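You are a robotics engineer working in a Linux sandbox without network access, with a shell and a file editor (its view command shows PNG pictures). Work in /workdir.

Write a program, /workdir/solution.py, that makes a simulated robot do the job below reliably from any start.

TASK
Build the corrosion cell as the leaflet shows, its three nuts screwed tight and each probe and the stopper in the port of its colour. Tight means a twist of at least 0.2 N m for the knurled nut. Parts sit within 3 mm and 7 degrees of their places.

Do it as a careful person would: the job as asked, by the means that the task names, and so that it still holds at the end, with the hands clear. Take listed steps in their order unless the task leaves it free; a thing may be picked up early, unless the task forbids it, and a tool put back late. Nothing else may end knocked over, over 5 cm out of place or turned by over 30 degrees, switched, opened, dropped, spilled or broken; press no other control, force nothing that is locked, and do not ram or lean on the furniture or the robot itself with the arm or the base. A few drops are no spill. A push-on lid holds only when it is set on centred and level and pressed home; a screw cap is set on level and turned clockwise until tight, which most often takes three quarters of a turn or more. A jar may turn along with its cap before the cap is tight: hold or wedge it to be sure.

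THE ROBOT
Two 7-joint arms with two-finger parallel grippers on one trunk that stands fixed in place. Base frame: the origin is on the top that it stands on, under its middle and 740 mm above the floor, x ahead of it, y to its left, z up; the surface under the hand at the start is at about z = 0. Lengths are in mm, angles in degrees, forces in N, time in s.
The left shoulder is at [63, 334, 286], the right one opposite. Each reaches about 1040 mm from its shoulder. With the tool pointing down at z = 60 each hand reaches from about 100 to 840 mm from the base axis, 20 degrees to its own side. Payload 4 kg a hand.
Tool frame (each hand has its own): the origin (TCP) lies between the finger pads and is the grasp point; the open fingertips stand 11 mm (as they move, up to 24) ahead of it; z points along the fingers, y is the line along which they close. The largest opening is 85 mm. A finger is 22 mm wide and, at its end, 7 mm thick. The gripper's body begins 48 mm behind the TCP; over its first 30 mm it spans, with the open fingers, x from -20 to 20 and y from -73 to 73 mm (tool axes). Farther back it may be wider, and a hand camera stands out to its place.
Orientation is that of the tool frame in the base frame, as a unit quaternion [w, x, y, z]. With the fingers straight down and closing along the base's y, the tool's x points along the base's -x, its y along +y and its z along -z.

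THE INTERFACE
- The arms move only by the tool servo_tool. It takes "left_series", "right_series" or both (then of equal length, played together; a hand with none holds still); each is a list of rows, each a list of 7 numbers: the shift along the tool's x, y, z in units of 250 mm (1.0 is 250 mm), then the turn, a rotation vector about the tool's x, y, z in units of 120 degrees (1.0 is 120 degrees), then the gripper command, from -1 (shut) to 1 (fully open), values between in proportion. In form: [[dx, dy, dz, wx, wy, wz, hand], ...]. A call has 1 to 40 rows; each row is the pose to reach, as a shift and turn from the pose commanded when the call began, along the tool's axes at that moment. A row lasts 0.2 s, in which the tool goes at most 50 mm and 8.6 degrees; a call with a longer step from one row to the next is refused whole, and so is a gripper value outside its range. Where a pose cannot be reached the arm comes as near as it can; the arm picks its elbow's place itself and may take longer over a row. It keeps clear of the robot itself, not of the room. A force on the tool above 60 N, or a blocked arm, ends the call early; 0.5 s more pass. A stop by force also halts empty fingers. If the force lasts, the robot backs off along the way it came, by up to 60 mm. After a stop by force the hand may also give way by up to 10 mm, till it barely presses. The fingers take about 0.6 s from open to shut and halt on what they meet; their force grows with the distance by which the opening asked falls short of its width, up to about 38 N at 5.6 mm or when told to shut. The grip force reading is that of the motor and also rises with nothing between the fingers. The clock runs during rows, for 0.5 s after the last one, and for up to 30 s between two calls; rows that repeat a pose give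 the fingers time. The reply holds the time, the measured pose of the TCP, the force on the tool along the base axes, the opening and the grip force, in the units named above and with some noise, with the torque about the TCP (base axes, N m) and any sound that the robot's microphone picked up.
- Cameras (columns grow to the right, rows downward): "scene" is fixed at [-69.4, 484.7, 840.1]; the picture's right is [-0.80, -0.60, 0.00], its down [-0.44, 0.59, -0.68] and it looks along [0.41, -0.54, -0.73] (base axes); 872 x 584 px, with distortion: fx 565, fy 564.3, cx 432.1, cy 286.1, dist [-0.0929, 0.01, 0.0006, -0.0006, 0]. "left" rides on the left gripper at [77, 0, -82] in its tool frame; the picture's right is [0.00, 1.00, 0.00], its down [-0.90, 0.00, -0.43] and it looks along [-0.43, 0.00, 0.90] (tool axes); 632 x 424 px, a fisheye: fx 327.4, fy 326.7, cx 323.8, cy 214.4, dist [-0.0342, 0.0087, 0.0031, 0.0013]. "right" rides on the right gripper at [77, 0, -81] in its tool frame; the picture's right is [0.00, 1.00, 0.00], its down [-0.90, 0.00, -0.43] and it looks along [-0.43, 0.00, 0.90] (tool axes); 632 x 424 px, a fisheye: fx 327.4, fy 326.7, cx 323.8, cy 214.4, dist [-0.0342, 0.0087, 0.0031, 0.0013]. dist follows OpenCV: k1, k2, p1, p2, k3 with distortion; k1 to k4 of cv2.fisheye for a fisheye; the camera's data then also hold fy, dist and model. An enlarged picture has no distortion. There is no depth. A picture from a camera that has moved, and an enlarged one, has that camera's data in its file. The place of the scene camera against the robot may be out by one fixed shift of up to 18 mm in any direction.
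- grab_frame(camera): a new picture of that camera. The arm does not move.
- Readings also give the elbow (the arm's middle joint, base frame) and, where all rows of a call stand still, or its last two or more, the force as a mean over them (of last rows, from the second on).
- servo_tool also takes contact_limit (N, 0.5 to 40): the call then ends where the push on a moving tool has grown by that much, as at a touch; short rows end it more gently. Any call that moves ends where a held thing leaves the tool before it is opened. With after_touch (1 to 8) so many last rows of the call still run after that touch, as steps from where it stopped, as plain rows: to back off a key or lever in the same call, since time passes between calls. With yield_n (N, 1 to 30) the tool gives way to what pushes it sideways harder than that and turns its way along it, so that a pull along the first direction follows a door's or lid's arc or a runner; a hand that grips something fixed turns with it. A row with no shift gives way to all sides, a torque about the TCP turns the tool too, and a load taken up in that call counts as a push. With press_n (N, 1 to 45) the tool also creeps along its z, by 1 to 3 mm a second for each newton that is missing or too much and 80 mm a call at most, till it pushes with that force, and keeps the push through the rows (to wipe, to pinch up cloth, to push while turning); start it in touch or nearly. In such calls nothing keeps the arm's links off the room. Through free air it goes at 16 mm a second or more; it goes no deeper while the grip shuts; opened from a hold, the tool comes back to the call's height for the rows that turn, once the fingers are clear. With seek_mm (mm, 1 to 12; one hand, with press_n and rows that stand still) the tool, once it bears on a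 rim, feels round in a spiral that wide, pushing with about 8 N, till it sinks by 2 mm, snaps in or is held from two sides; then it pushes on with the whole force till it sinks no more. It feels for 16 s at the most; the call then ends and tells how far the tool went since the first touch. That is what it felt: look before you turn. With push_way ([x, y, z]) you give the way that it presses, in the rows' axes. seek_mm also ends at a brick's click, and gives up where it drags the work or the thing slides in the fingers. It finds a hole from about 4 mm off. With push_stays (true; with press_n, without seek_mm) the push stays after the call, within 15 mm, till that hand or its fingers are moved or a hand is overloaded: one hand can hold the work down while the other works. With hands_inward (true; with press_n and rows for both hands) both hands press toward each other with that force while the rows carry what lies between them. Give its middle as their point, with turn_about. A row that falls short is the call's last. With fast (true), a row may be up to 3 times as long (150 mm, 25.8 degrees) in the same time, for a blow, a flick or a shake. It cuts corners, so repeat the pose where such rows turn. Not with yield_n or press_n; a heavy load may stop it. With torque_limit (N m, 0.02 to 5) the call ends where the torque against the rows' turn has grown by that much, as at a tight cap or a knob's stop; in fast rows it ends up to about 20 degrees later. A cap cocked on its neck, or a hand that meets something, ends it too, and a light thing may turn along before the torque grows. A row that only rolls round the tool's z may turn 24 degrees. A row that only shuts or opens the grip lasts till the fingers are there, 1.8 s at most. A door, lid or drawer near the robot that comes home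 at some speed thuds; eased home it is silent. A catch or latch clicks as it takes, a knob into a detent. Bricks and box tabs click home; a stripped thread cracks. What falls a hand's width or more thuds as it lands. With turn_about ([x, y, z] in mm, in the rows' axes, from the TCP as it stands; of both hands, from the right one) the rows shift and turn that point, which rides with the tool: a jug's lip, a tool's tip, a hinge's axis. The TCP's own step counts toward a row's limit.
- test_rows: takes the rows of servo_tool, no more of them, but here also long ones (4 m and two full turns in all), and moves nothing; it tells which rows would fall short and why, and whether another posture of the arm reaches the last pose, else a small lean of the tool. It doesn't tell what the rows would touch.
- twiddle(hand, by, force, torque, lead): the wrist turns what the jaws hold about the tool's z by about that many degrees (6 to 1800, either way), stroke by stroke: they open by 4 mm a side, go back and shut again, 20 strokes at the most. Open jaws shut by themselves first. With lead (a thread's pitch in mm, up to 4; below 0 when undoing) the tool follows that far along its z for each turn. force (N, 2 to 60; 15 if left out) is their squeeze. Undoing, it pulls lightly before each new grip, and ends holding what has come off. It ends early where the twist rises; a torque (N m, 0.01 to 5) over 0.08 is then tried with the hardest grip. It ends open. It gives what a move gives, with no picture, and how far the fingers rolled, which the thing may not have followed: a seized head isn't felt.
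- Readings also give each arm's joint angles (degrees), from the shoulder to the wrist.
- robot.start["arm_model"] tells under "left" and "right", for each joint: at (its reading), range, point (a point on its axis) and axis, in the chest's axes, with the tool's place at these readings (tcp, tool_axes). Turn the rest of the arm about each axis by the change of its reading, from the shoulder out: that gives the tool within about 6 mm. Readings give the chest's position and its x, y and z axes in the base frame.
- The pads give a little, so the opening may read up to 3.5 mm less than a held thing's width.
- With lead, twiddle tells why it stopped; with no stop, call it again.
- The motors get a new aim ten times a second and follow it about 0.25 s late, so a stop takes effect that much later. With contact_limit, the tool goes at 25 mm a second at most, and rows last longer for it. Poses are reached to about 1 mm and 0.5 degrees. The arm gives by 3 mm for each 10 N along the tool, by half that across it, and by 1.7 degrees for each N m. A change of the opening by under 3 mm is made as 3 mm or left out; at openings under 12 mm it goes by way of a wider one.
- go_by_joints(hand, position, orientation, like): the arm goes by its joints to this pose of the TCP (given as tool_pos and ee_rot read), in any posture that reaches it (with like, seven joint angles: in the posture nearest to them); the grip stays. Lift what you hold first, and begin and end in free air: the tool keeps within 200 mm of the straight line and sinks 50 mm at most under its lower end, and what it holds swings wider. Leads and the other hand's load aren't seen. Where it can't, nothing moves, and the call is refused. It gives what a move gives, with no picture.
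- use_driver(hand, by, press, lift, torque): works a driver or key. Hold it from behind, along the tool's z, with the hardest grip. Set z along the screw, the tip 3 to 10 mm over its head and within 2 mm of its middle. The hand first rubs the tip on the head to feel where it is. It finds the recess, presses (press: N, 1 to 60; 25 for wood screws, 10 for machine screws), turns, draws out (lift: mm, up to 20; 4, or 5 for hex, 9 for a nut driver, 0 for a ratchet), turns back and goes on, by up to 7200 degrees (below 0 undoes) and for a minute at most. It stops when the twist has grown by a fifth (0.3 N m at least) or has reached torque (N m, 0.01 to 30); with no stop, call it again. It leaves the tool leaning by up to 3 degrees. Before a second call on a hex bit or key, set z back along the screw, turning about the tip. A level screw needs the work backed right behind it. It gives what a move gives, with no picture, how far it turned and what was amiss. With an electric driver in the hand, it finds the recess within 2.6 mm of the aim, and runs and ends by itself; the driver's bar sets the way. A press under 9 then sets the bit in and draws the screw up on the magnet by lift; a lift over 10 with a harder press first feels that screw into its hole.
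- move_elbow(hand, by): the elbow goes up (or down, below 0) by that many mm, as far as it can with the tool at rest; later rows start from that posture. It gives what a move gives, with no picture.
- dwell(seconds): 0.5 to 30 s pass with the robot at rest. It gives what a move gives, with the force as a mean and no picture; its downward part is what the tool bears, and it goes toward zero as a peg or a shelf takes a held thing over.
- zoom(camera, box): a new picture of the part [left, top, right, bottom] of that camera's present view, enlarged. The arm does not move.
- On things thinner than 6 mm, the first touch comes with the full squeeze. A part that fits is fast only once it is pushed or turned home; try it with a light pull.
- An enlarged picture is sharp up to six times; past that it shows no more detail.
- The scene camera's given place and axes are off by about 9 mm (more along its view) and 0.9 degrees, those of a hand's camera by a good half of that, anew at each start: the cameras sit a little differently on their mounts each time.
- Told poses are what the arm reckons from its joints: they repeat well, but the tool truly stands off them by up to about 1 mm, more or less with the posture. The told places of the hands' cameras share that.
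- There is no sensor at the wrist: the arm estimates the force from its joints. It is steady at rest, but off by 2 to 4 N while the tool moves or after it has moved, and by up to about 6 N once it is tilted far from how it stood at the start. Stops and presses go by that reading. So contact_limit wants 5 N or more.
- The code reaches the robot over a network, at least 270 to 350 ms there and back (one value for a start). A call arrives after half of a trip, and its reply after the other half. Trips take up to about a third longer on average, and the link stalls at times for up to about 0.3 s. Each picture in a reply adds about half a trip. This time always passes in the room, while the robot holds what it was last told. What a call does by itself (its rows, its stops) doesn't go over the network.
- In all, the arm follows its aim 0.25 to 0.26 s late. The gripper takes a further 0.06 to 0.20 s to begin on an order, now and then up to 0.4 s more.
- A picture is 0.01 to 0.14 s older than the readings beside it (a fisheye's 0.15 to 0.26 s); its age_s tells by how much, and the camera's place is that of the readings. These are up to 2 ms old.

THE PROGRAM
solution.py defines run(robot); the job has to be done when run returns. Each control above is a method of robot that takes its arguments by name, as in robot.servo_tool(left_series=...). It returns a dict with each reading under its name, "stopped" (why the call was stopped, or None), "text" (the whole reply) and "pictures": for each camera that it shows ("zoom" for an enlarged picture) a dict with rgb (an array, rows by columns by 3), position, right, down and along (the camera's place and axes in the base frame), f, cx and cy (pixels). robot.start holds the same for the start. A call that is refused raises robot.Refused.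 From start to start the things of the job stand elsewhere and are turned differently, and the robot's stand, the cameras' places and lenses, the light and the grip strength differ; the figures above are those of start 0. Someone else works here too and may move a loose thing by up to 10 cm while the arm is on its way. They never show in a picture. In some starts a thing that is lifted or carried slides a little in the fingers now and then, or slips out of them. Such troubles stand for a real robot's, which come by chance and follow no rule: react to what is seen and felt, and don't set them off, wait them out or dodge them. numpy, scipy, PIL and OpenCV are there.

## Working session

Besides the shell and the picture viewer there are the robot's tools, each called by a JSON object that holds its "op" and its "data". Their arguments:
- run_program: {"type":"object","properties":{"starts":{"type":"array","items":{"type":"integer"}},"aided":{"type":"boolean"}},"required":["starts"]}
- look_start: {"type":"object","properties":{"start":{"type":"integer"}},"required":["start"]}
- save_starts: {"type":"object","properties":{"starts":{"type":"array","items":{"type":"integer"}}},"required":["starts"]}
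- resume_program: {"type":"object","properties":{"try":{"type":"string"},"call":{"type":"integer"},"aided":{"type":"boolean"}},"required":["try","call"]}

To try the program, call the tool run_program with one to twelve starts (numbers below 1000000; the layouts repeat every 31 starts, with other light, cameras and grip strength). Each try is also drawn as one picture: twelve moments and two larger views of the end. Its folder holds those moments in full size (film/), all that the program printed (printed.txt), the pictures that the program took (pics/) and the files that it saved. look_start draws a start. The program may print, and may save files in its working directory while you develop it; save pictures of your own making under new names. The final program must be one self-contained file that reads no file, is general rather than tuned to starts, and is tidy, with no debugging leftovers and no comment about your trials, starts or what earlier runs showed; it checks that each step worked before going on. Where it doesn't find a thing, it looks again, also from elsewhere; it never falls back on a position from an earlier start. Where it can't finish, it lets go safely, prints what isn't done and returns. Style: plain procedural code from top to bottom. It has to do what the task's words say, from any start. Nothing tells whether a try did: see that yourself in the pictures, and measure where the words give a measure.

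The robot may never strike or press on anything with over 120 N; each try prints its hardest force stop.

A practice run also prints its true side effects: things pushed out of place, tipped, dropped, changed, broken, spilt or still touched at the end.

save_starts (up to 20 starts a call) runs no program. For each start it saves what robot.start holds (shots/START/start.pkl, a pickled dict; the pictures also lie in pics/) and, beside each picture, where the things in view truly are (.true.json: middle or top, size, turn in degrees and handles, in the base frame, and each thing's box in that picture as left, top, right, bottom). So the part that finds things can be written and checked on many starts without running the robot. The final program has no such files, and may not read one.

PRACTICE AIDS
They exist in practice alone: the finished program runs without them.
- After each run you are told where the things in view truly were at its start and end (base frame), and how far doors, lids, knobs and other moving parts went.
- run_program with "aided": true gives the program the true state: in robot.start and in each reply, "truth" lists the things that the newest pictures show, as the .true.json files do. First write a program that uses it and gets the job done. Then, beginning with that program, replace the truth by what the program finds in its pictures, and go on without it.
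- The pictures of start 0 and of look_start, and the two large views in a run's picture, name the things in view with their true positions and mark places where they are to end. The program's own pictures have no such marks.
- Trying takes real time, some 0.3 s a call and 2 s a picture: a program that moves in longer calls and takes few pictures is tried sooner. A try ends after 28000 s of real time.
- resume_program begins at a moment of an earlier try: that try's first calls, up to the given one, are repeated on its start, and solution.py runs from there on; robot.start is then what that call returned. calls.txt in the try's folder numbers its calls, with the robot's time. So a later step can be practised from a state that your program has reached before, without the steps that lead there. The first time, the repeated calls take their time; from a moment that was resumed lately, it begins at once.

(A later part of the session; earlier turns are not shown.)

```bash
cd /workdir; cat src/p3_camera* src/p4_find*
```

```text
# ---------------------------------------------------------------- the hand cameras

def mount(view, correction):
    """Sets a view's camera pose from the tool's pose and a correction of the mount (a shift and a turn)."""
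    view.eye = view.p + view.R @ (CAMERA_PLACE + correction[:3])
    view.axes = view.R @ turn(correction[3:6], 1) @ CAMERA_AXES


def make_view(hand, picture, p, width):
    axes = Rotation.from_matrix(np.array([picture["right"], picture["down"], picture["along"]]).T).as_matrix()
    view = SimpleNamespace(hand=hand, picture=picture, p=np.array(p, float), R=axes @ CAMERA_AXES.T, width=width)
    view.rgb = cv2.GaussianBlur(picture["rgb"].astype(np.float32), (0, 0), 0.7)
    mount(view, state.mounts[hand])
    return view


def look(hand):
    ask("dwell", seconds=0.5)
    picture = ask("grab_frame", camera=hand)["pictures"][hand]
    return make_view(hand, picture, tool_pose(hand)[0], opening(hand))


def project(view, points):
    """Pixels of points in the base frame, by the fisheye model."""
    picture, v = view.picture, (points - view.eye) @ view.axes
    r = np.maximum(np.hypot(v[..., 0], v[..., 1]), 1e-9)
    angle = np.arctan2(r, v[..., 2])
    scale = angle * np.polyval([*picture["dist"][::-1], 1.0], angle ** 2) / r
    return v[..., :2] * scale[..., None] * [picture["f"], picture["fy"]] + [picture["cx"] - 0.5, picture["cy"] - 0.5]


def sample(image, pixels):
    """Values of an image at a two-dimensional array of pixels."""
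    return cv2.remap(image, pixels.astype(np.float32), None, cv2.INTER_LINEAR, borderMode=cv2.BORDER_REPLICATE)


def in_frame(view, pixels):
    rows, columns = view.rgb.shape[:2]
    middle = np.array([columns, rows]) / 2
    return (np.abs(pixels - middle) < middle - 4).all(-1) & (np.linalg.norm(pixels - middle, axis=-1) < 1.03 * view.picture["f"])


def solids(thing):
    """The opaque convex pieces of a thing, each as its corners."""
    if thing.kind == "base":
        pieces = [grid([-PLATE_HALF, PLATE_HALF], [-PLATE_HALF, PLATE_HALF], [0, PLATE_TOP])]
        pieces += [STUD_RADIUS * spoke(a) + drum(3.5, PLATE_TOP, STUD_TOP, 6) for a in STUD_BEARINGS]
    elif thing.kind == "holder":
        pieces = [grid(*np.outer(HOLDER_HALF, [-1, 1]), [0, HOLDER_TOP])]
    elif thing.kind == "leaflet":
        ends = [-LEAFLET_HALF, LEAFLET_HALF]
        pieces = [np.vstack([grid(ends, [0], [0]), grid(ends, [LEAFLET_DEPTH], [0, LEAFLET_TOP])])]
    elif thing.kind == "lid":
        pieces = [np.vstack([lid_rim(z, 24) for z in (0, LID_THICKNESS)]), drum(BOSS_RADIUS, LID_THICKNESS, SHAPES["lid"].height, 12)]
    else:
        pieces = [] if thing.kind == "tube" else [drum(SHAPES[thing.kind].radius + 0.5, 0, SHAPES[thing.kind].height, 12)]
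    return [on(thing, piece) for piece in pieces]


def hand_solids(view):
    margin = 1.5 if state.calibrated[view.hand] else 9.0
    return [view.p + grid(*zip(low - margin, high + margin)) @ view.R.T for low, high in hand_boxes(view.width)[:5]]


def robot_solids():
    pieces = [drum(48, 0, 60, 10), grid([-118, 74], [-30, 30], [85, 110]),
              np.vstack([circle(19, 105, 8), circle(19, 800, 8) - [180, 0, 0]])]
    return pieces + [drum(50, 0, 335, 10) + shoulder * [1, 1, 0] for shoulder in SHOULDER.values()]


def hidden(points, eye, pieces):
    """Which points lie behind one of these convex pieces, seen from the eye."""
    result = np.zeros(len(points), bool)
    rays = eye - points
    lengths = np.linalg.norm(rays, axis=1)
    for corners in pieces:
        middle = corners.mean(0)
        off_ray = np.linalg.norm(np.cross(eye - middle, rays), axis=1) / lengths
        near = np.flatnonzero(~result & (off_ray < np.linalg.norm(corners - middle, axis=1).max()))
        if len(near):
            planes = np.unique(ConvexHull(corners).equations.round(6), axis=0)
            rate = rays[near] @ planes[:, :3].T + 1e-12
            crossing = -(points[near] @ planes[:, :3].T + planes[:, 3]) / rate
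            enters = np.maximum(np.where(rate < 0, crossing, -np.inf).max(1), 1.5 / lengths[near])
            result[near] = enters < np.minimum(np.where(rate > 0, crossing, np.inf).min(1), 1.0)
    return result


def known_solids(without):
    return [piece for name, thing in state.things.items() if name != without for piece in solids(thing)]


def visible(view, points, without=None):
    """Which points a view shows, with the hand, the robot and all known things but one in the way."""
    pieces = hand_solids(view) + robot_solids() + known_solids(without)
    return in_frame(view, project(view, points)) & ~hidden(points, view.eye, pieces)


# ---------------------------------------------------------------- fitting a thing's edges to a picture

def ring_edge(radius, z, middle=(0.0, 0.0, 0.0)):
    """Edges are rows of a point and the edge's direction there."""
    count = int(np.clip(3 * radius, 16, 90))
    angles = np.arange(count) * 360.0 / count
    return np.hstack([radius * spoke(angles) + z * UP + middle, spoke(angles + 90)])


def line_edge(a, b, count):
    a, b = np.asarray(a, float), np.asarray(b, float)
    return np.hstack([a + np.outer((np.arange(count) + 0.5) / count, b - a), np.tile((b - a) / np.linalg.norm(b - a), (count, 1))])


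def loop_edge(corners, count):
    return np.vstack([line_edge(a, b, count) for a, b in zip(corners, np.roll(corners, -1, axis=0))])


def facing(edge, eye):
    """The part of an anticlockwise level outline whose wall is turned to the eye."""
    return edge[(np.cross(edge[:, 3:], UP) * (eye - edge[:, :3])).sum(1) > 0]


def flank_edges(radius, low, high, eye):
    """The two lines along which an upright cylinder curves out of sight."""
    distance = math.hypot(eye[0], eye[1])
    if distance < 1.3 * radius:
        return []
    feet = radius * spoke(bearing(eye) + np.array([-1, 1]) * math.degrees(math.acos(radius / distance)))
    return [line_edge(foot + low * UP, foot + high * UP, int(np.clip((high - low) / 3, 3, 14))) for foot in feet]


def outline(thing, eye):
    """The edges that a thing shows to an eye, both in the thing's own frame."""
    square = np.array([[-1, -1, 0], [1, -1, 0], [1, 1, 0], [-1, 1, 0]], float)
    if thing.kind == "base":
        rim = loop_edge(square * PLATE_HALF, 30)
        edges = [rim + [0, 0, PLATE_TOP, 0, 0, 0], facing(rim, eye), ring_edge(RING_RADIUS, RING_TOP)]
    elif thing.kind == "holder":
        edges = [loop_edge(square * [*HOLDER_HALF, 0] + HOLDER_TOP * UP, 25)]
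    elif thing.kind == "leaflet":
        edges = [loop_edge(np.array([[-LEAFLET_HALF, 0, 0], [LEAFLET_HALF, 0, 0], [LEAFLET_HALF, LEAFLET_DEPTH, LEAFLET_TOP],
                                     [-LEAFLET_HALF, LEAFLET_DEPTH, LEAFLET_TOP]]), 40)]
    elif thing.kind == "lid":
        radius = SHAPES["lid"].radius
        half = math.sqrt(radius ** 2 - LID_FLAT ** 2)
        rim = ring_edge(radius, LID_THICKNESS)
        rim = np.vstack([rim[rim[:, 1] > -LID_FLAT], line_edge([-half, -LID_FLAT, LID_THICKNESS], [half, -LID_FLAT, LID_THICKNESS], 18)])
        edges = [rim, ring_edge(PAINT_RADIUS, SHAPES["lid"].height)]
        edges += [ring_edge(PAINT_RADIUS, LID_THICKNESS, PORT_RADIUS * spoke(port)) for _, _, port in PROBES.values() if port]
        edges += [ring_edge(STUD_HOLE, LID_THICKNESS, STUD_RADIUS * spoke(stud)) for stud in STUD_BEARINGS]
        edges = [edge + [0, 0, PAINT_RISE, 0, 0, 0] for edge in edges]
    elif thing.kind == "tube":
        outer, height = SHAPES["tube"].radius, SHAPES["tube"].height
        edges = [ring_edge(radius, z) for radius in (outer, TUBE_BORE) for z in (0, height)] + flank_edges(outer, 0, height, eye)
    else:
        radius, height = SHAPES[thing.kind].radius, SHAPES[thing.kind].height
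        low = NUT_HUB if thing.kind == "nut" else height - 9 if thing.in_port else 0.0
        edges = [ring_edge(radius, height)] + flank_edges(radius, low, height, eye)
        edges += [] if thing.in_port else [facing(ring_edge(radius, low), eye)]
        edges += [ring_edge(BORES[thing.kind], height)] if thing.kind in BORES else []
    return np.vstack(edges)


def edge_profiles(view, points, directions, reach):
    """Across each edge point, the picture's change of colour per pixel, in half-pixel steps out to reach."""
    pixels = project(view, points)
    along = project(view, points + 0.5 * directions) - pixels
    along /= np.maximum(np.linalg.norm(along, axis=1, keepdims=True), 1e-9)
    across = along[:, ::-1] * [1, -1]
    steps = np.arange(-2 * reach - 1, 2 * reach + 2) / 2
    places = pixels[:, None] + steps[:, None] * across[:, None]
    colours = sum(sample(view.rgb, places + k * along[:, None]) for k in (-1.5, 0, 1.5)) / 3
    change = np.linalg.norm(colours[:, 2:] - colours[:, :-2], axis=2)
    return pixels, across, ndimage.gaussian_filter1d(change, 1.0, axis=1)


def sureness(change):
    return change ** 2 / (change ** 2 + 5.0 ** 2)


def find_edges(view, points, directions):
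    """The picture's edge next to each edge point: its pixel, its normal and how sure it is."""
    pixels, across, change = edge_profiles(view, points, directions, 3)
    before, here, after = change[:, :-2], change[:, 1:-1], change[:, 2:]
    steps = np.arange(-5, 6) / 2
    merit = np.where((here > before) & (here >= after), here / (1 + (steps / 1.5) ** 2), 0)
    best = np.arange(len(points)), merit.argmax(1)
    bend = np.minimum(before[best] - 2 * here[best] + after[best], -1e-6)
    offset = steps[best[1]] + np.clip(0.25 * (before[best] - after[best]) / bend, -0.25, 0.25)
    return pixels + offset[:, None] * across, across, sureness(here[best]) * (merit[best] > 0)


def nudged(thing, freedoms, amounts, pivot):
    """A copy of a thing, shifted and turned about the pivot by these amounts of its freedoms."""
    twist = amounts @ np.array([freedom.way for freedom in freedoms])
    R, result = turn(twist[3:], 1), copy_of(thing)
    result.at, result.axes = pivot + R @ (thing.at - pivot) + twist[:3], R @ thing.axes
    return result


def shift(way, search, spread=50.0):
    """A freedom of a fit: how far to search along it, and how far the thing is expected to stray."""
    return SimpleNamespace(way=np.r_[way, 0, 0, 0], search=search, spread=spread)


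def swivel(axis, search, spread=50.0):
    return SimpleNamespace(way=np.r_[0, 0, 0, axis], search=search, spread=spread)


def seen_edges(thing, view):
    """The edges of a thing that a view can show, in the thing's frame, and their share of all its edges."""
    edges = outline(thing, thing.axes.T @ (view.eye - thing.at))
    points = on(thing, edges[:, :3])
    shown = visible(view, points, thing.name)
    if thing.kind in ("base", "lid"):
        shown &= ~hidden(points, view.eye, solids(thing)[1:])
    return edges[shown], shown.mean()


def fit_edges(thing, views, freedoms, pivot=None):
    """Moves a copy of a thing along its freedoms until its edges lie on those in the pictures.

    The copy's support is the share of its visible edges that the pictures bear out.
    """
    pivot = thing.at if pivot is None else pivot
    seen = [(view, *seen_edges(thing, view)) for view in views]
    seen = [(view, edges) for view, edges, share in seen if share > 0.15]
    amounts, unit = np.zeros(len(freedoms)), np.eye(len(freedoms))
    if not seen:
        return SimpleNamespace(**{**vars(thing), "support": 0.0})

    def pixels_at(trial):
        moved = nudged(thing, freedoms, trial, pivot)
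        return np.vstack([project(view, on(moved, edges[:, :3])) for view, edges in seen])

    def slopes_at(trial, across):
        return np.stack([((pixels_at(trial + 0.1 * e) - pixels_at(trial)) * across).sum(1) * 10 for e in unit], 1)

    def gather(function, trial, *extra):
        moved = nudged(thing, freedoms, trial, pivot)
        found = [function(view, on(moved, edges[:, :3]), edges[:, 3:] @ moved.axes.T, *extra) for view, edges in seen]
        return [np.concatenate(column) for column in zip(*found)]

    search, spread = np.array([[freedom.search, freedom.spread] for freedom in freedoms], float).T
    slopes = slopes_at(amounts, gather(edge_profiles, amounts, 1)[1])
    reach = int(min((np.abs(slopes) @ search).max(), 60)) + 2
    change = gather(edge_profiles, amounts, reach)[2]
    merit = np.sqrt(np.maximum(change - ndimage.uniform_filter1d(change, 21, axis=1), 0).clip(0, 25))
    counts = np.clip(np.ceil(search * np.abs(slopes).max(0)), 0, (12, 12, 12, 8, 4, 2, 2)[np.count_nonzero(search)]).astype(int)
    merit = ndimage.gaussian_filter1d(merit, max(0.5, (search * np.abs(slopes).max(0) / np.maximum(counts, 1)).max()), axis=1)
    trials = np.stack(np.meshgrid(*[np.arange(-n, n + 1) * s / max(n, 1) for s, n in zip(search, counts)]), -1).reshape(-1, len(freedoms))
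    columns = np.rint(2 * (trials @ slopes.T + reach)).astype(int).clip(0, 4 * reach)
    scores = merit[np.arange(len(merit)), columns].mean(1)
    amounts = trials[np.argmax(scores * np.exp(-0.02 * ((trials / spread) ** 2).sum(1)))]
    for _ in range(4):
        found, across, sure = gather(find_edges, amounts)
        for _ in range(2):
            miss, slopes = ((found - pixels_at(amounts)) * across).sum(1), slopes_at(amounts, across)
            weights = sure / (1 + (miss / 0.6) ** 2) * 40 / len(miss)
            normal = slopes.T @ (weights[:, None] * slopes) + np.diag(spread ** -2)
            amounts = amounts + np.linalg.solve(normal, slopes.T @ (weights * miss) - amounts / spread ** 2)
    result = nudged(thing, freedoms, amounts, pivot)
    result.support = float((sure * (np.abs(miss) < 1.0)).mean())
    return result


def sliding(thing, search, search_turn=4.0):
    """The freedoms of a thing that stands level."""
    keyed = thing.kind in ("base", "lid", "holder", "leaflet")
    return [shift([1, 0, 0], search), shift([0, 1, 0], search)] + [swivel(UP, search_turn, search_turn + 1)] * keyed


def fit_mount(hand, views):
    """Finds how the camera truly sits on a hand, from its views of the base, and tells whether they agree."""
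    base = state.things["base"]
    freedoms, spread = sliding(base, 0), np.array([6, 6, 6, 0.6, 0.6, 0.6])
    fits = [fit_edges(fit_edges(base, [view], sliding(base, 20) + [shift(UP, 0, 8)]), [view],
                      sliding(base, 3, 1) + [shift(UP, 6, 8)]) for view in views]
    pairs = [(view, fit) for view, fit in zip(views, fits) if fit.support > 0.4]
    if len(pairs) < 4:
        return False
    x = np.r_[state.mounts[hand], 0, 0, 0]
    for _ in range(3):
        matches = []
        for view, fit in pairs:
            edges = seen_edges(fit, view)[0]
            matches.append((view, edges[:, :3], *find_edges(view, on(fit, edges[:, :3]), edges[:, 3:] @ fit.axes.T)))

        def misses(trial):
            moved, rows = nudged(base, freedoms, trial[6:], base.at), [trial[:6] / spread]
            for view, points, found, across, sure in matches:
                mount(view, trial[:6])
                rows.append(sure * ((found - project(view, on(moved, points))) * across).sum(1))
            return np.concatenate(rows)

        x = least_squares(misses, least_squares(misses, x, loss="soft_l1").x, loss="cauchy", f_scale=0.6).x
        miss = np.median(np.abs(misses(x)))
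        pairs = [(view, nudged(base, freedoms, x[6:], base.at)) for view, _ in pairs]
    if miss > 0.6:
        return False
    state.mounts[hand], state.calibrated[hand], state.things["base"] = x[:6], True, pairs[0][1]
    note("mount", hand, miss, len(pairs), x)
    return True


# ---------------------------------------------------------------- finding things by their colours

def tones(view):
    """The picture as log brightness and two log colour ratios, each against the table's."""
    if not hasattr(view, "tones"):
        rgb = cv2.GaussianBlur(view.rgb, (0, 0), 0.8) + 1
        raw = np.log(np.dstack([rgb.mean(2), rgb[..., 0] / rgb[..., 1], rgb[..., 2] / rgb[..., 1]]))
        places = grid(np.arange(60, 480, 12), np.arange(-380, 440, 12), [0])
        places = places[visible(view, places)]
        if len(places) > 150 or view.hand not in state.table_tone:
            state.table_tone[view.hand] = np.median(sample(raw, project(view, places)[None])[0], axis=0)
        view.tones = raw - state.table_tone[view.hand]
    return view.tones


def likeness(view, colour):
    """How well each pixel matches a colour, from 0 to 1. The mirror disc has no colour of its own, only an edge."""
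    tone = tones(view)
    if colour == "edge":
        slope = np.hypot(*np.gradient(tone[..., 0]))
        return slope ** 2 / (slope ** 2 + 0.02 ** 2)
    middle, spread = np.array(COLOURS[colour], np.float32)
    return np.exp(-0.5 * (((tone - middle) / spread) ** 2).sum(2))


def band(inner, outer, z):
    return np.vstack([circle(radius, z, int(3 * radius) + 6) for radius in np.linspace(inner, outer, 4)])


def template(thing):
    """Where a thing shows a colour (weight above 0) and where it does not: a list of colour, level points, weight."""
    kind = thing.kind
    side = np.linspace(-1, 1, 30)
    plate, rim = grid(side, side, [0]), np.vstack([grid(side, [-1, 1], [0]), grid([-1, 1], side, [0])])
    if kind == "base":
        word = grid(np.arange(-24, 25, 2), [-76, -74, -72], [PLATE_TOP])
        return [("plate", 80 * plate + PLATE_TOP * UP, 0.7), ("plate", 96 * rim + PLATE_TOP * UP, -0.7),
                ("plate", word, -0.15), ("brass", circle(23, RING_TOP, 60), 0.5)]
    if kind == "holder":
        top = np.array([*HOLDER_HALF, 0])
        return [("grey", 0.9 * top * plate + HOLDER_TOP * UP, 0.6), ("grey", (top + 25) * rim + HOLDER_TOP * UP, -0.6),
                ("edge", top * rim + HOLDER_TOP * UP, 0.8), ("edge", (top - 9) * rim + HOLDER_TOP * UP, -0.8)]
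    if kind == "leaflet":
        slope, across = np.array([0, LEAFLET_DEPTH / LEAFLET_TOP, 1]), grid(np.arange(-200, 201, 5), [0], [0])
        beside = grid([-240, -230, -220, 220, 230, 240], [0], [0])
        layers = [("cream", across - [0, 15, 0], -0.3), ("cream", across + (LEAFLET_TOP + 20) * slope, -0.2)]
        for z in (10, LEAFLET_TOP / 2, LEAFLET_TOP - 10):
            layers += [("cream", across + z * slope, 0.4), ("cream", beside + z * slope, -0.2)]
        return layers
    if kind == "lid":
        ports = [(paint, PORT_RADIUS * spoke(port) + band(7, 11, LID_THICKNESS), 0.1) for paint, _, port in PROBES.values() if port]
        return ports + [("white", band(52, 64, LID_THICKNESS), 0.6), ("white", band(92, 100, LID_THICKNESS), -0.6)]
    if kind == "tube":
        return [("teal", band(48, 56, 40), 1.2), ("teal", band(85, 100, 40), -0.6), ("teal", band(2, 20, 40), -0.6)]
    shape = SHAPES[kind]
    colour = PROBES[thing.name][0] if kind == "probe" else {"disc": "edge", "cap": "orange", "nut": "brass"}[kind]
    if kind == "disc":
        return [(colour, circle(shape.radius, shape.height, 60), 1.3), (colour, band(2, 13, shape.height), -1.0),
                (colour, band(30, 38, shape.height), -0.5)]
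    return [(colour, band(BORES.get(kind, 2) + 2, shape.radius - 2, shape.height), 1.0),
            (colour, band(shape.radius + 9, shape.radius + 16, shape.height), -1.0)]


def colour_map(views, colour, z):
    """A plan of the level z: how well each cell matches the colour in the views that show it."""
    cells = grid(MAP_X, MAP_Y, [z]).reshape(len(MAP_X), len(MAP_Y), 3)
    total, weight = np.zeros((2, len(MAP_X), len(MAP_Y)), np.float32)
    for view in views:
        coarse = cells[1::3, 1::3].reshape(-1, 3)
        shown = visible(view, coarse) * (400 / np.linalg.norm(coarse - view.eye, axis=1)) ** 3
        shown = cv2.resize(shown.reshape(cells[1::3, 1::3].shape[:2]), total.shape[::-1])
        total += shown * sample(likeness(view, colour), project(view, cells))
        weight += shown
    return total / (weight + 0.1)


def candidates(name, views, level=0.0):
    """The free places at a level at which the views, laid over each other, look most like that thing."""
    thing = new_thing(name, level * UP)
    layers, maps = template(thing), {}
    for colour, points, _ in layers:
        if (colour, points[0, 2]) not in maps:
            maps[colour, points[0, 2]] = colour_map(views, colour, level + points[0, 2])
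    yaws = {"base": np.arange(0, 360, 6), "lid": np.arange(0, 360, 10), "holder": np.arange(0, 180, 5),
            "leaflet": np.arange(-160, -19, 4)}.get(thing.kind, [0])
    scores = np.zeros((len(yaws), len(MAP_X), len(MAP_Y)), np.float32)
    for score, yaw in zip(scores, yaws):
        for colour, points, weight in layers:
            cells = np.rint((points @ turn(UP, yaw).T)[:, :2] / MAP_STEP).astype(int)
            reach = np.abs(cells).max()
            kernel = np.zeros((2 * reach + 1, 2 * reach + 1), np.float32)
            np.add.at(kernel, tuple((cells + reach).T), weight / len(points))
            score += cv2.filter2D(maps[colour, points[0, 2]], -1, kernel, borderType=cv2.BORDER_CONSTANT)
    places, found = grid(MAP_X, MAP_Y, [level]), []
    best = scores.max(0).ravel() * is_free(places)
    while len(found) < 4 and best.max() > max(0.15, 0.55 * found[0].score if found else 0):
        i = best.argmax()
        found.append(new_thing(name, places[i], yaws[scores.reshape(len(yaws), -1)[:, i].argmax()]))
        found[-1].score = float(best[i])
        best[np.linalg.norm(places - places[i], axis=1) < (1.8 * SHAPES[thing.kind].radius if thing.kind in SHAPES else 100)] = 0
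    return found


def is_free(places):
    """Which places have the table or a known thing under them, and no known thing on them."""
    pieces, sky = known_solids(None), 1e6 * UP
    return ~hidden(places + 8 * UP, sky, pieces) & ((places[:, 2] < 3) | hidden(places - 4 * UP, sky, pieces))


def locate(name, views, levels=(0.0,)):
    """Looks all over these levels for a thing, and notes it where the views bear it out best."""
    fits = []
    for candidate in [found for level in levels for found in candidates(name, views, level)]:
        worth = [seen_edges(candidate, view)[1] / np.linalg.norm(view.eye - candidate.at) for view in views]
        nearest = [views[i] for i in np.argsort(worth)[::-1][:3]]
        fit = fit_edges(fit_edges(candidate, nearest, sliding(candidate, 10, 5)), nearest, sliding(candidate, 2, 1))
        note("candidate", name, fit.at, yaw_of(fit), fit.score, fit.support)
        if fit.support > LEAST_SUPPORT[fit.kind] and is_free(fit.at[None])[0]:
            fits.append(fit)
    if fits:
        state.things[name] = max(fits, key=lambda fit: fit.score * fit.support)


def has_its_colour(thing, view):
    colour, points, _ = max(template(thing), key=lambda layer: layer[2])
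    return colour == "edge" or sample(likeness(view, colour), project(view, on(thing, points))[None]).mean() > 0.1


def adopt(fit):
    """Notes a fit as the thing's place, if the pictures bear it out."""
    note("fit", fit.name, fit.at, fit.at - state.things[fit.name].at, yaw_of(fit), tilt_of(fit), fit.support)
    if fit.support < LEAST_SUPPORT[fit.kind]:
        return False
    state.things[fit.name].at, state.things[fit.name].axes = fit.at, fit.axes
    return True


def sight(name, view):
    """Measures anew where a standing thing is; tells whether it is still there."""
    thing = state.things[name]
    height = [shift(UP, 0, 1.0)] if thing.kind in ("base", "lid") else []
    fit = fit_edges(thing, [view], sliding(thing, 8, 2) + height)
    return (thing.kind != "probe" or has_its_colour(fit, view)) and adopt(fit)


def move_cell(before):
    """Takes all that is in the cell along with the one part whose place has just been measured anew."""
    after = state.things[before.name]
    swivelled = after.axes @ before.axes.T
    for part in [state.things[name] for name in state.cell if name != before.name]:
        part.at, part.axes = after.at + swivelled @ (part.at - before.at), swivelled @ part.axes


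def sight_cell(view):
    """Measures anew where the cell is, by its lid or else by its base."""
    before = copy_of(state.things["lid" if "lid" in state.cell else "base"])
    seen = sight(before.name, view)
    move_cell(before)
    return seen


def sight_height(name, view, play=0.3):
    """Measures anew how high a thing is that can only move up and down: on a stud, in a port or between the fingers."""
    thing = state.things[name]
    return adopt(fit_edges(thing, [view], [shift(UP, 12, 5.0), shift([1, 0, 0], play, play), shift([0, 1, 0], play, play)]))


def sight_held(name, view):
    """Measures anew how a thing sits between the fingers. The lid's weight can also swing it."""
    if name != "lid":
        return sight_height(name, view)
    ahead, across = spoke(heading_of(view.R)), view.R[:, 1]
    freedoms = [shift(UP, 12, 8), shift(ahead, 0, 2), shift(across, 0, 1), swivel(across, 8, 4), swivel(ahead, 0, 2), swivel(UP, 8, 4)]
    return adopt(fit_edges(state.things[name], [view], freedoms, pivot=view.p + 20 * view.R[:, 2]))


# ---------------------------------------------------------------- surveying the table

def sweep(radius, twist=0.0):
    """Views of the whole table from high up, three from each hand."""
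    views = []
    for hand in HANDS:
        for outward in (-55, -5, 40):
            if travel(hand, *around(hand, outward, radius, 420, twist, lean=-14)):
                note("survey", hand, outward)
                views.append(look(hand))
    return views


def views_over(hand, at, stations):
    """Views of a place from stations over it, each a height, a twist of the hand and a shift along the tool's x and y."""
    views, rows = [], obstacles()
    for z, twist, x, y in stations:
        R = tool_axes(bearing(at - SHOULDER[hand]) + twist)
        p, R = within_reach(hand, level_with(at + R @ [x, y, 0], z), R)
        if room(hand_boxes(85), p, R, rows) > 15 and (swing if views else travel)(hand, p, R):
            note("cal", hand, z, twist)
            views.append(look(hand))
    return views


def calibrate(views):
    """Finds the base roughly, and then on it how both cameras sit. Adds the views taken for that."""
    stations = [(330, -90, 0, -70), (330, 0, -70, 0), (330, 90, 40, 70), (215, 120, 0, 30),
                (215, 60, -60, -30), (215, 0, 20, -30), (215, -60, -60, 30), (215, -120, 0, 0)]
    for base in candidates("base", views)[:2]:
        state.things["base"] = base
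        for hand in HANDS[::-1]:
            if not state.calibrated[hand]:
                close = views_over(hand, base.at, stations)
                if not fit_mount(hand, close):
                    break
                views += close
        del state.things["base"]
    for view in views:
        mount(view, state.mounts[view.hand])
    return all(state.calibrated.values())


def locate_all(names, views):
    """Looks for those of these things that are not known; tells whether all are known then."""
    for name in names:
        if name not in state.things:
            levels = [0.0] if name in FIXTURES or not state.begun else [0.0, PLATE_TOP, SEAT_HEIGHT["lid"] + LID_THICKNESS, HOLDER_TOP]
            locate(name, views, [HOLDER_TOP] if name in PROBES else levels)
    return all(name in state.things for name in names)


def survey():
    """Finds the whole kit, looking again from elsewhere for what is missing."""
    names = [*FIXTURES, "lid", "cap", "tube", *NUTS, "disc", *PROBES]
    views = [make_view(hand, state.robot.start["pictures"][hand], tool_pose(hand)[0], opening(hand)) for hand in HANDS]
    for hand in HANDS:
        p, R = state.aim[hand]
        move(hand, level_with(p, max(p[2], 400)), step=40)
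    for radius, twist in SWEEPS:
        views += sweep(radius, twist)
        if (all(state.calibrated.values()) or calibrate(views)) and locate_all(names, views):
            feet = [rows[rows[:, 2] < 25] for rows in [robot_body(), *map(body, state.things.values())]]
            state.table, state.begun = ConvexHull(np.vstack(feet)[:, :2]).equations, True
            return
    raise Unfinished("not found: " + ", ".join(name for name in names if name not in state.things))


def find_again(name, hand):
    """Looks for a thing that is no longer where it was: first from over that place, then all over the table."""
    note("find_again", name)
    rise(hand)
    set_opening(hand, 85)
    lost, names = state.things.pop(name), [name]
    views = views_over(hand, lost.at, [(330, 0, -60, 0), (330, 70, -30, 90), (330, -70, -30, -90)])
    fit = fit_edges(lost, views, sliding(lost, 4))
    note("still there", name, fit.at, fit.support)
    if fit.support > LEAST_SUPPORT[fit.kind] + 0.1:
        state.things[name] = fit
        return
    if lost.kind == "probe" and views and not sight("holder", views[0]):
        names = ["holder", name] + [other for other in PROBES if other != name and not state.things[other].in_port]
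        state.things = {other: thing for other, thing in state.things.items() if other not in names}
    for radius, twist in SWEEPS:
        if locate_all(names, views):
            return
        views += sweep(radius, twist)
    if not locate_all(names, views):
        raise Unfinished(f"the {name} is nowhere to be seen")
```

```bash
cd /workdir; cat src/p5_task*
```

```text
# ---------------------------------------------------------------- taking, carrying and setting down

def seat_of(name):
    """Where a part belongs, going by the newest sight of the base or the lid. entry: how far it goes in."""
    base, lid, kind = state.things["base"], state.things["lid"], state.things[name].kind
    if kind == "probe":
        port = PROBES[name][2]
        at = on(lid, SHAPES["lid"].height * UP if port is None else PORT_RADIUS * spoke(port) + LID_THICKNESS * UP)
    elif kind == "nut":
        at = on(lid, STUD_RADIUS * spoke(state.studs[name]) + (SEAT_HEIGHT[kind] - SEAT_HEIGHT["lid"]) * UP)
    else:
        at = on(base, SEAT_HEIGHT[kind] * UP)
    entry = PROBES[name][1] if kind == "probe" else ENTRY[kind]
    return SimpleNamespace(at=at, yaw=yaw_of(base) if kind == "lid" else None, entry=entry, seat=True)


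def is_seated(name):
    thing, seat = state.things[name], seat_of(name)
    return np.linalg.norm(thing.at - seat.at) < 2.5 and (seat.yaw is None or abs(wrap(yaw_of(thing) - seat.yaw)) < 3)


def holds(hand, kind):
    return -3.6 < opening(hand) - SHAPES[kind].width < 2.5 and state.now[hand + "_grasp_force"] > 10


def hold_on(thing, hand):
    """A thing's place and axes in the tool's frame."""
    p, R = tool_pose(hand)
    return SimpleNamespace(at=R.T @ (thing.at - p), axes=R.T @ thing.axes)


def follow(name, hand):
    """Notes a held thing where the tool now has it."""
    thing, (p, R) = state.things[name], tool_pose(hand)
    thing.at, thing.axes = p + R @ state.hold.at, R @ state.hold.axes


def let_go(hand, way):
    set_opening(hand, opening(hand) + 13)
    p, R = state.aim[hand]
    play(hand, steps((p, R), (p + 25 * way, R), 8) + steps((p + 25 * way, R), (p + 110 * way, R), 30))


def take(name, plan):
    """Looks at a thing from above and from close by, grips it and lifts it. Tells whether it did."""
    thing, hand = state.things[name], plan.hand
    planned = copy_of(thing)
    p, R = grip_pose(thing.kind, thing.at, plan.take, plan.lean, plan.side)
    way = way_in(thing.kind, thing.at, R)
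    set_opening(hand, SHAPES[thing.kind].width + 20)
    if not travel(hand, p + HOVER * way, R) or not reaches(hand, p, R):
        return False
    for stand_off in (45, 0):
        note("take", name, stand_off)
        seen = sight(name, look(hand))
        as_planned = seen and apart(thing.at, planned.at) < 6 and abs(wrap(yaw_of(thing) - yaw_of(planned))) < 10
        aim = grip_pose(thing.kind, thing.at, plan.take, plan.lean, plan.side)[0] + stand_off * way
        if not as_planned or move(hand, aim, R, contact_limit=12)["stopped"]:
            move(hand, p + HOVER * way, R, step=15)
            if not seen:
                find_again(name, hand)
            return False
    set_opening(hand, 0)
    if not holds(hand, thing.kind):
        set_opening(hand, max(opening(hand), SHAPES[thing.kind].width) + 13)
        move(hand, p + HOVER * way, R, step=15)
        return False
    note("gripped", name)
    state.hold, thing.in_port = hold_on(thing, hand), False
    state.hold.at[1] = -plan.side * SHAPES[thing.kind].wall
    move(hand, aim + 110 * way, R, step=15)
    return True


def pose_for(plan):
    """The tool's pose that has the held thing level at the plan's goal."""
    R = tool_axes(plan.leave, plan.lean)
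    R = turn(np.cross(R @ state.hold.axes[:, 2], UP), math.degrees(1)) @ R
    if plan.goal.yaw is not None:
        R = turn(UP, plan.goal.yaw - bearing(R @ state.hold.axes[:, 0])) @ R
    return plan.goal.at - R @ state.hold.at, R


def plan_route(name, hand, p, R, twist):
    """How a held thing passes all others on its way to over the pose, the lower the better.

    Gives the height, the bow, and how much of the hand's twist is made before setting out; the rest is made on arrival.
    """
    shape, rod = SHAPES[state.things[name].kind], PROBES[name][1] if name in PROBES else 0.0
    load = state.hold.at + drum(shape.radius, -rod, shape.height, 16) @ state.hold.axes.T
    boxes, rows = np.vstack([hand_boxes(shape.width), [[load.min(0), load.max(0)]]]), obstacles([name])
    (p0, R0), options = state.aim[hand], []
    for z in np.arange(max(p0[2], p[2]), max(p0[2], p[2], 370) + 1, 15):
        for early in {twist, 0.0}:
            leaving = [(within_reach(hand, level_with(p0, z), R0)[0], turn(UP, a) @ R0) for a in np.linspace(0, early, 8)]
            arriving = [(level_with(p, z), turn(UP, a) @ R) for a in np.linspace(early - twist, 0, 8)]
            for bow in (0, -70, 70, -140, 140):
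                least = min(room(boxes, *pose, rows) for pose in leaving + route(hand, leaving[-1], arriving[0], bow) + arriving)
                options.append((z / 50 + abs(bow) / 100 + 0.5 * (early != twist) - min(least, 18), z, bow, early))
        if min(options)[0] < z / 50 + 0.3 - 18:
            break
    note("carry", name, *min(options), twist)
    return min(options)[1:]


def carry(name, plan):
    """Takes a held thing to a place over its goal. Tells whether it got there."""
    hand, kind = plan.hand, state.things[name].kind
    (p0, R0), (p, R) = state.aim[hand], pose_for(plan)
    p = p + max(plan.goal.entry + 50, 110 - plan.goal.at[2]) * way_in(kind, plan.goal.at, R)
    twist = twist_of(hand, p, R) - twist_of(hand, p0, R0)
    twist = twist if plan.lean == 0 and abs(twist) > 40 else 0.0
    z, bow, early = plan_route(name, hand, p, R, twist)
    start, end = within_reach(hand, level_with(p0, z), R0)[0], level_with(p, z)
    going = z < p0[2] + 2 or not move(hand, start, step=25)["stopped"]
    if going and early:
        going = swing(hand, start, turn(UP, early) @ R0) and holds(hand, kind)
    going = going and not play(hand, route(hand, state.aim[hand], (end, turn(UP, early - twist) @ R), bow))["stopped"]
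    if going and early != twist:
        going = swing(hand, end, R) and holds(hand, kind)
    return going and not move(hand, p, R, step=25)["stopped"] and np.linalg.norm(tool_pose(hand)[0] - p) < 10


def sight_load(name, plan):
    """Measures anew how a thing sits in the grip and where its seat is. Tells whether both are still there."""
    hand, kind = plan.hand, state.things[name].kind
    view = look(hand)
    follow(name, hand)
    if not holds(hand, kind):
        return False
    if sight_held(name, view):
        state.hold = hold_on(state.things[name], hand)
    if plan.goal.seat and kind != "lid" and apart(state.things[name].at, plan.goal.at) < 20:
        if not sight_cell(view) and "lid" not in state.cell:
            return False
        plan.goal = seat_of(name)
    return True


def set_down(name, plan):
    """Lowers a held thing to its goal by sight and then by touch; where it catches, tries a little to the side."""
    thing, hand, entry = state.things[name], plan.hand, plan.goal.entry
    way = way_in(thing.kind, plan.goal.at, state.aim[hand][1])
    note("over", name)
    if not sight_load(name, plan):
        return False
    for nudge in NUDGES:
        p, R = pose_for(plan)
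        move(hand, p + (entry + 10) * way, R, step=6, contact_limit=12)
        note("enter", name, nudge)
        if not sight_load(name, plan):
            return False
        p, R = pose_for(plan)
        p = p + turn(UP, heading_of(R)) @ [*nudge, 0]
        above = (p + (entry + 8) * way, R)
        poses = steps(state.aim[hand], above, 3) + [above] + steps(above, (p - 3 * way, R), 3)
        play(hand, poses + poses[-1:], contact_limit=12 if thing.kind == "nut" else 8)
        follow(name, hand)
        note("touch", name, thing.at - plan.goal.at)
        if thing.at[2] > plan.goal.at[2] + 2:
            sight_load(name, plan)
        if not holds(hand, thing.kind) or thing.at[2] < plan.goal.at[2] + 2:
            return holds(hand, thing.kind)
        move(hand, state.aim[hand][0] + (plan.goal.at[2] + entry + 10 - thing.at[2]) * way, step=6)
    return False


def deliver(name, plan):
    """Carries a held thing to the plan's goal and leaves it there. Gives up, still holding it, where it does not go in."""
    thing, hand = state.things[name], plan.hand
    note("lifted", name)
    arrived = sight_load(name, plan) and carry(name, plan) and set_down(name, plan)
    if holds(hand, thing.kind) and not arrived:
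        return False
    follow(name, hand)
    if apart(thing.at, plan.goal.at) < 6:
        thing.at[2], thing.axes, thing.in_port = plan.goal.at[2], turn(UP, yaw_of(thing)), plan.goal.seat and name in PROBES
    if arrived:
        let_go(hand, way_in(thing.kind, thing.at, state.aim[hand][1]))
    note("after", name)
    if not (arrived and sight_left(name, look(hand))):
        find_again(name, hand)
    return True


def sight_left(name, view):
    """Checks on a thing that the hand has just left, and on the cell that it may stand in."""
    thing = state.things[name]
    if name != "lid" and apart(thing.at, state.things["base"].at) < PLATE_HALF:
        sight_cell(view)
    return sight_height(name, view) if thing.in_port else sight(name, view)


def study_base(hand, heading):
    """Looks at the base from close above, and for it if it is not there."""
    p, R = grip_pose("lid", seat_of("lid").at, heading)
    set_opening(hand, 85)
    note("study", "base")
    if travel(hand, p + 90 * UP, R) and not sight_cell(look(hand)):
        before, parts = state.things["base"], {name: state.things.pop(name) for name in state.cell[1:]}
        find_again("base", hand)
        state.things.update(parts)
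        move_cell(before)


def fit_part(name):
    """Brings a part to its seat, by way of the table where no one grip does it, and tries again after a mishap."""
    shunned = []
    for _ in range(10):
        plan = plan_move(name, seat_of(name), shunned)
        if not plan:
            raise Unfinished(f"no grip reaches the {name}")
        note("plan", name, plan)
        if name == "lid" and plan.goal.seat:
            study_base(plan.hand, plan.leave)  # The lid will hide it.
            plan.goal = seat_of(name)
        origin = state.things[name].at.copy()
        if take(name, plan) and not deliver(name, plan):
            back = SimpleNamespace(**{**vars(plan), "leave": plan.take, "goal": resting_goal(name, origin)})
            if not deliver(name, back):
                raise Unfinished(f"the {name} goes neither to its seat nor back")
            if "lid" not in state.cell:
                study_base(plan.hand, plan.leave)
        if is_seated(name):
            state.cell.append(name)
            return
        shunned = shunned + [plan] if apart(origin, state.things[name].at) < 6 else []
    raise Unfinished(f"the {name} does not go to its seat")


# ---------------------------------------------------------------- the nuts

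def stroke(hand, back, forth, sink):
    """Opens, rolls back, shuts on the nut and turns it clockwise. Gives the twist felt at the end."""
    p, R = state.aim[hand]
    loose = (SHAPES["nut"].width + 10) / 42.5 - 1
    out, home = [np.linspace(0, angle, math.ceil(angle / 22.5) + 1).tolist() + [angle] for angle in (back, forth)]
    rows = [[0, 0, 0, 0, 0, -angle / 120, loose] for angle in out]
    rows += [[0, 0, sink * angle / forth / 250, 0, 0, (angle - back) / 120, -1] for angle in home]
    reply = ask("servo_tool", **{hand + "_series": rows})
    state.grip[hand] = -1.0
    track(hand, p + sink * R[:, 2], R @ turn(UP, forth - back), sure=not reply["stopped"])
    return reply[hand + "_torque"][2]


def turn_nut(name, stance, degrees):
    """Turns a nut on its stud, stroke by stroke, and measures its height afterward. Gives the twists felt."""
    nut, hand, felt = state.things[name], stance.hand, []
    p, R = grip_pose("nut", nut.at, stance.heading)
    set_opening(hand, SHAPES["nut"].width + 13)
    if not travel(hand, p + 60 * UP, R):
        raise Unfinished(f"the {hand} arm finds no way to the {name}")
    note("stand", name)
    view = look(hand)
    sight_cell(view)
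    if not sight(name, view) or move(hand, *grip_pose("nut", nut.at, stance.heading), contact_limit=12)["stopped"]:
        raise Unfinished(f"the fingers do not get round the {name}")
    count = max(1, round(degrees / (2 * stance.sweep)))
    sink = min(PITCH * degrees / 360, max(0.0, thread_left(name)))
    for k in range(count):
        felt.append(stroke(hand, stance.sweep * (2 if k else 1), 2 * stance.sweep, sink / count))
        if not holds(hand, "nut"):
            raise Unfinished(f"the {name} is no longer between the fingers")
    set_opening(hand, SHAPES["nut"].width + 13)
    move(hand, state.aim[hand][0] + 60 * UP, step=15)
    nut.at = nut.at - sink * UP
    note("turned", name, np.array(felt))
    view = look(hand)
    sight_cell(view)
    sight_height(name, view)
    return felt


def thread_left(name):
    """How far a nut stands above the lid."""
    return state.things[name].at[2] - state.things["lid"].at[2] - LID_THICKNESS


def handiest_nut(stud):
    """Of the nuts that are not on a stud yet, the one that is easiest to bring to this one."""
    options = []
    for name in [name for name in NUTS if name not in state.studs]:
        state.studs[name] = stud
        plan = plan_move(name, seat_of(name), ())
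        del state.studs[name]
        options.append((plan.cost + 30 * (not plan.goal.seat) if plan else math.inf, name))
    return min(options)[1]


def fit_nuts():
    """Runs all three nuts down to just short of the lid, so that it is not pulled askew, then tightens them in turn.

    The pads slip on a nut only at more than the twist asked for. So a nut is tight once the strokes meet
    clearly more twist than they did while it ran freely.
    """
    stances, free = {}, {}
    for stud in STUD_BEARINGS:
        name = handiest_nut(stud)
        state.studs[name] = stud
        fit_part(name)
        stances[name] = plan_stance(name)
        free[name] = np.mean(turn_nut(name, stances[name], 360 * (thread_left(name) - 0.5) / PITCH))
    for name in state.studs:
        turn_nut(name, stances[name], 360 * (max(thread_left(name), 0.5) / PITCH + 0.5))
    loose = list(state.studs)
    for _ in range(4):
        gains = {name: np.mean(turn_nut(name, stances[name], 720)) - free[name] for name in loose}
        note("gains", gains, [thread_left(name) for name in loose])
        loose = [name for name in loose if gains[name] < 0.12 or thread_left(name) > 2]
        if not loose:
            return
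    raise Unfinished("not tight: " + ", ".join(loose))


# ---------------------------------------------------------------- the job

def begin(robot):
    state.robot, state.now = robot, robot.start
    state.aim = {hand: tool_pose(hand) for hand in HANDS}
    state.trust, state.grip = dict.fromkeys(HANDS, 1), dict.fromkeys(HANDS, 1.0)
    state.parked, state.calibrated = dict.fromkeys(HANDS, False), dict.fromkeys(HANDS, False)
    state.mounts = {hand: np.zeros(6) for hand in HANDS}
    state.things, state.cell, state.studs, state.table_tone, state.begun = {}, ["base"], {}, {}, False


def clear_hands():
    """Sets down by touch whatever a hand still holds, and takes both hands away."""
    for hand in HANDS:
        if state.grip[hand] == -1 and opening(hand) > 1.5:
            move(hand, level_with(state.aim[hand][0], 20), step=5, contact_limit=8)
            let_go(hand, UP)
    for hand in HANDS:
        park(hand)


def run(robot):
    begin(robot)
    to_do = ["disc", "cap", "tube", "lid", "nuts", *PROBES]
    try:
        survey()
        while to_do:
            if to_do[0] == "nuts":
                fit_nuts()
            else:
                fit_part(to_do[0])
            del to_do[0]
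    except (Unfinished, robot.Refused) as trouble:
        print(f"Stopped: {trouble}. Not done: {', '.join(to_do)}.")
    clear_hands()
```

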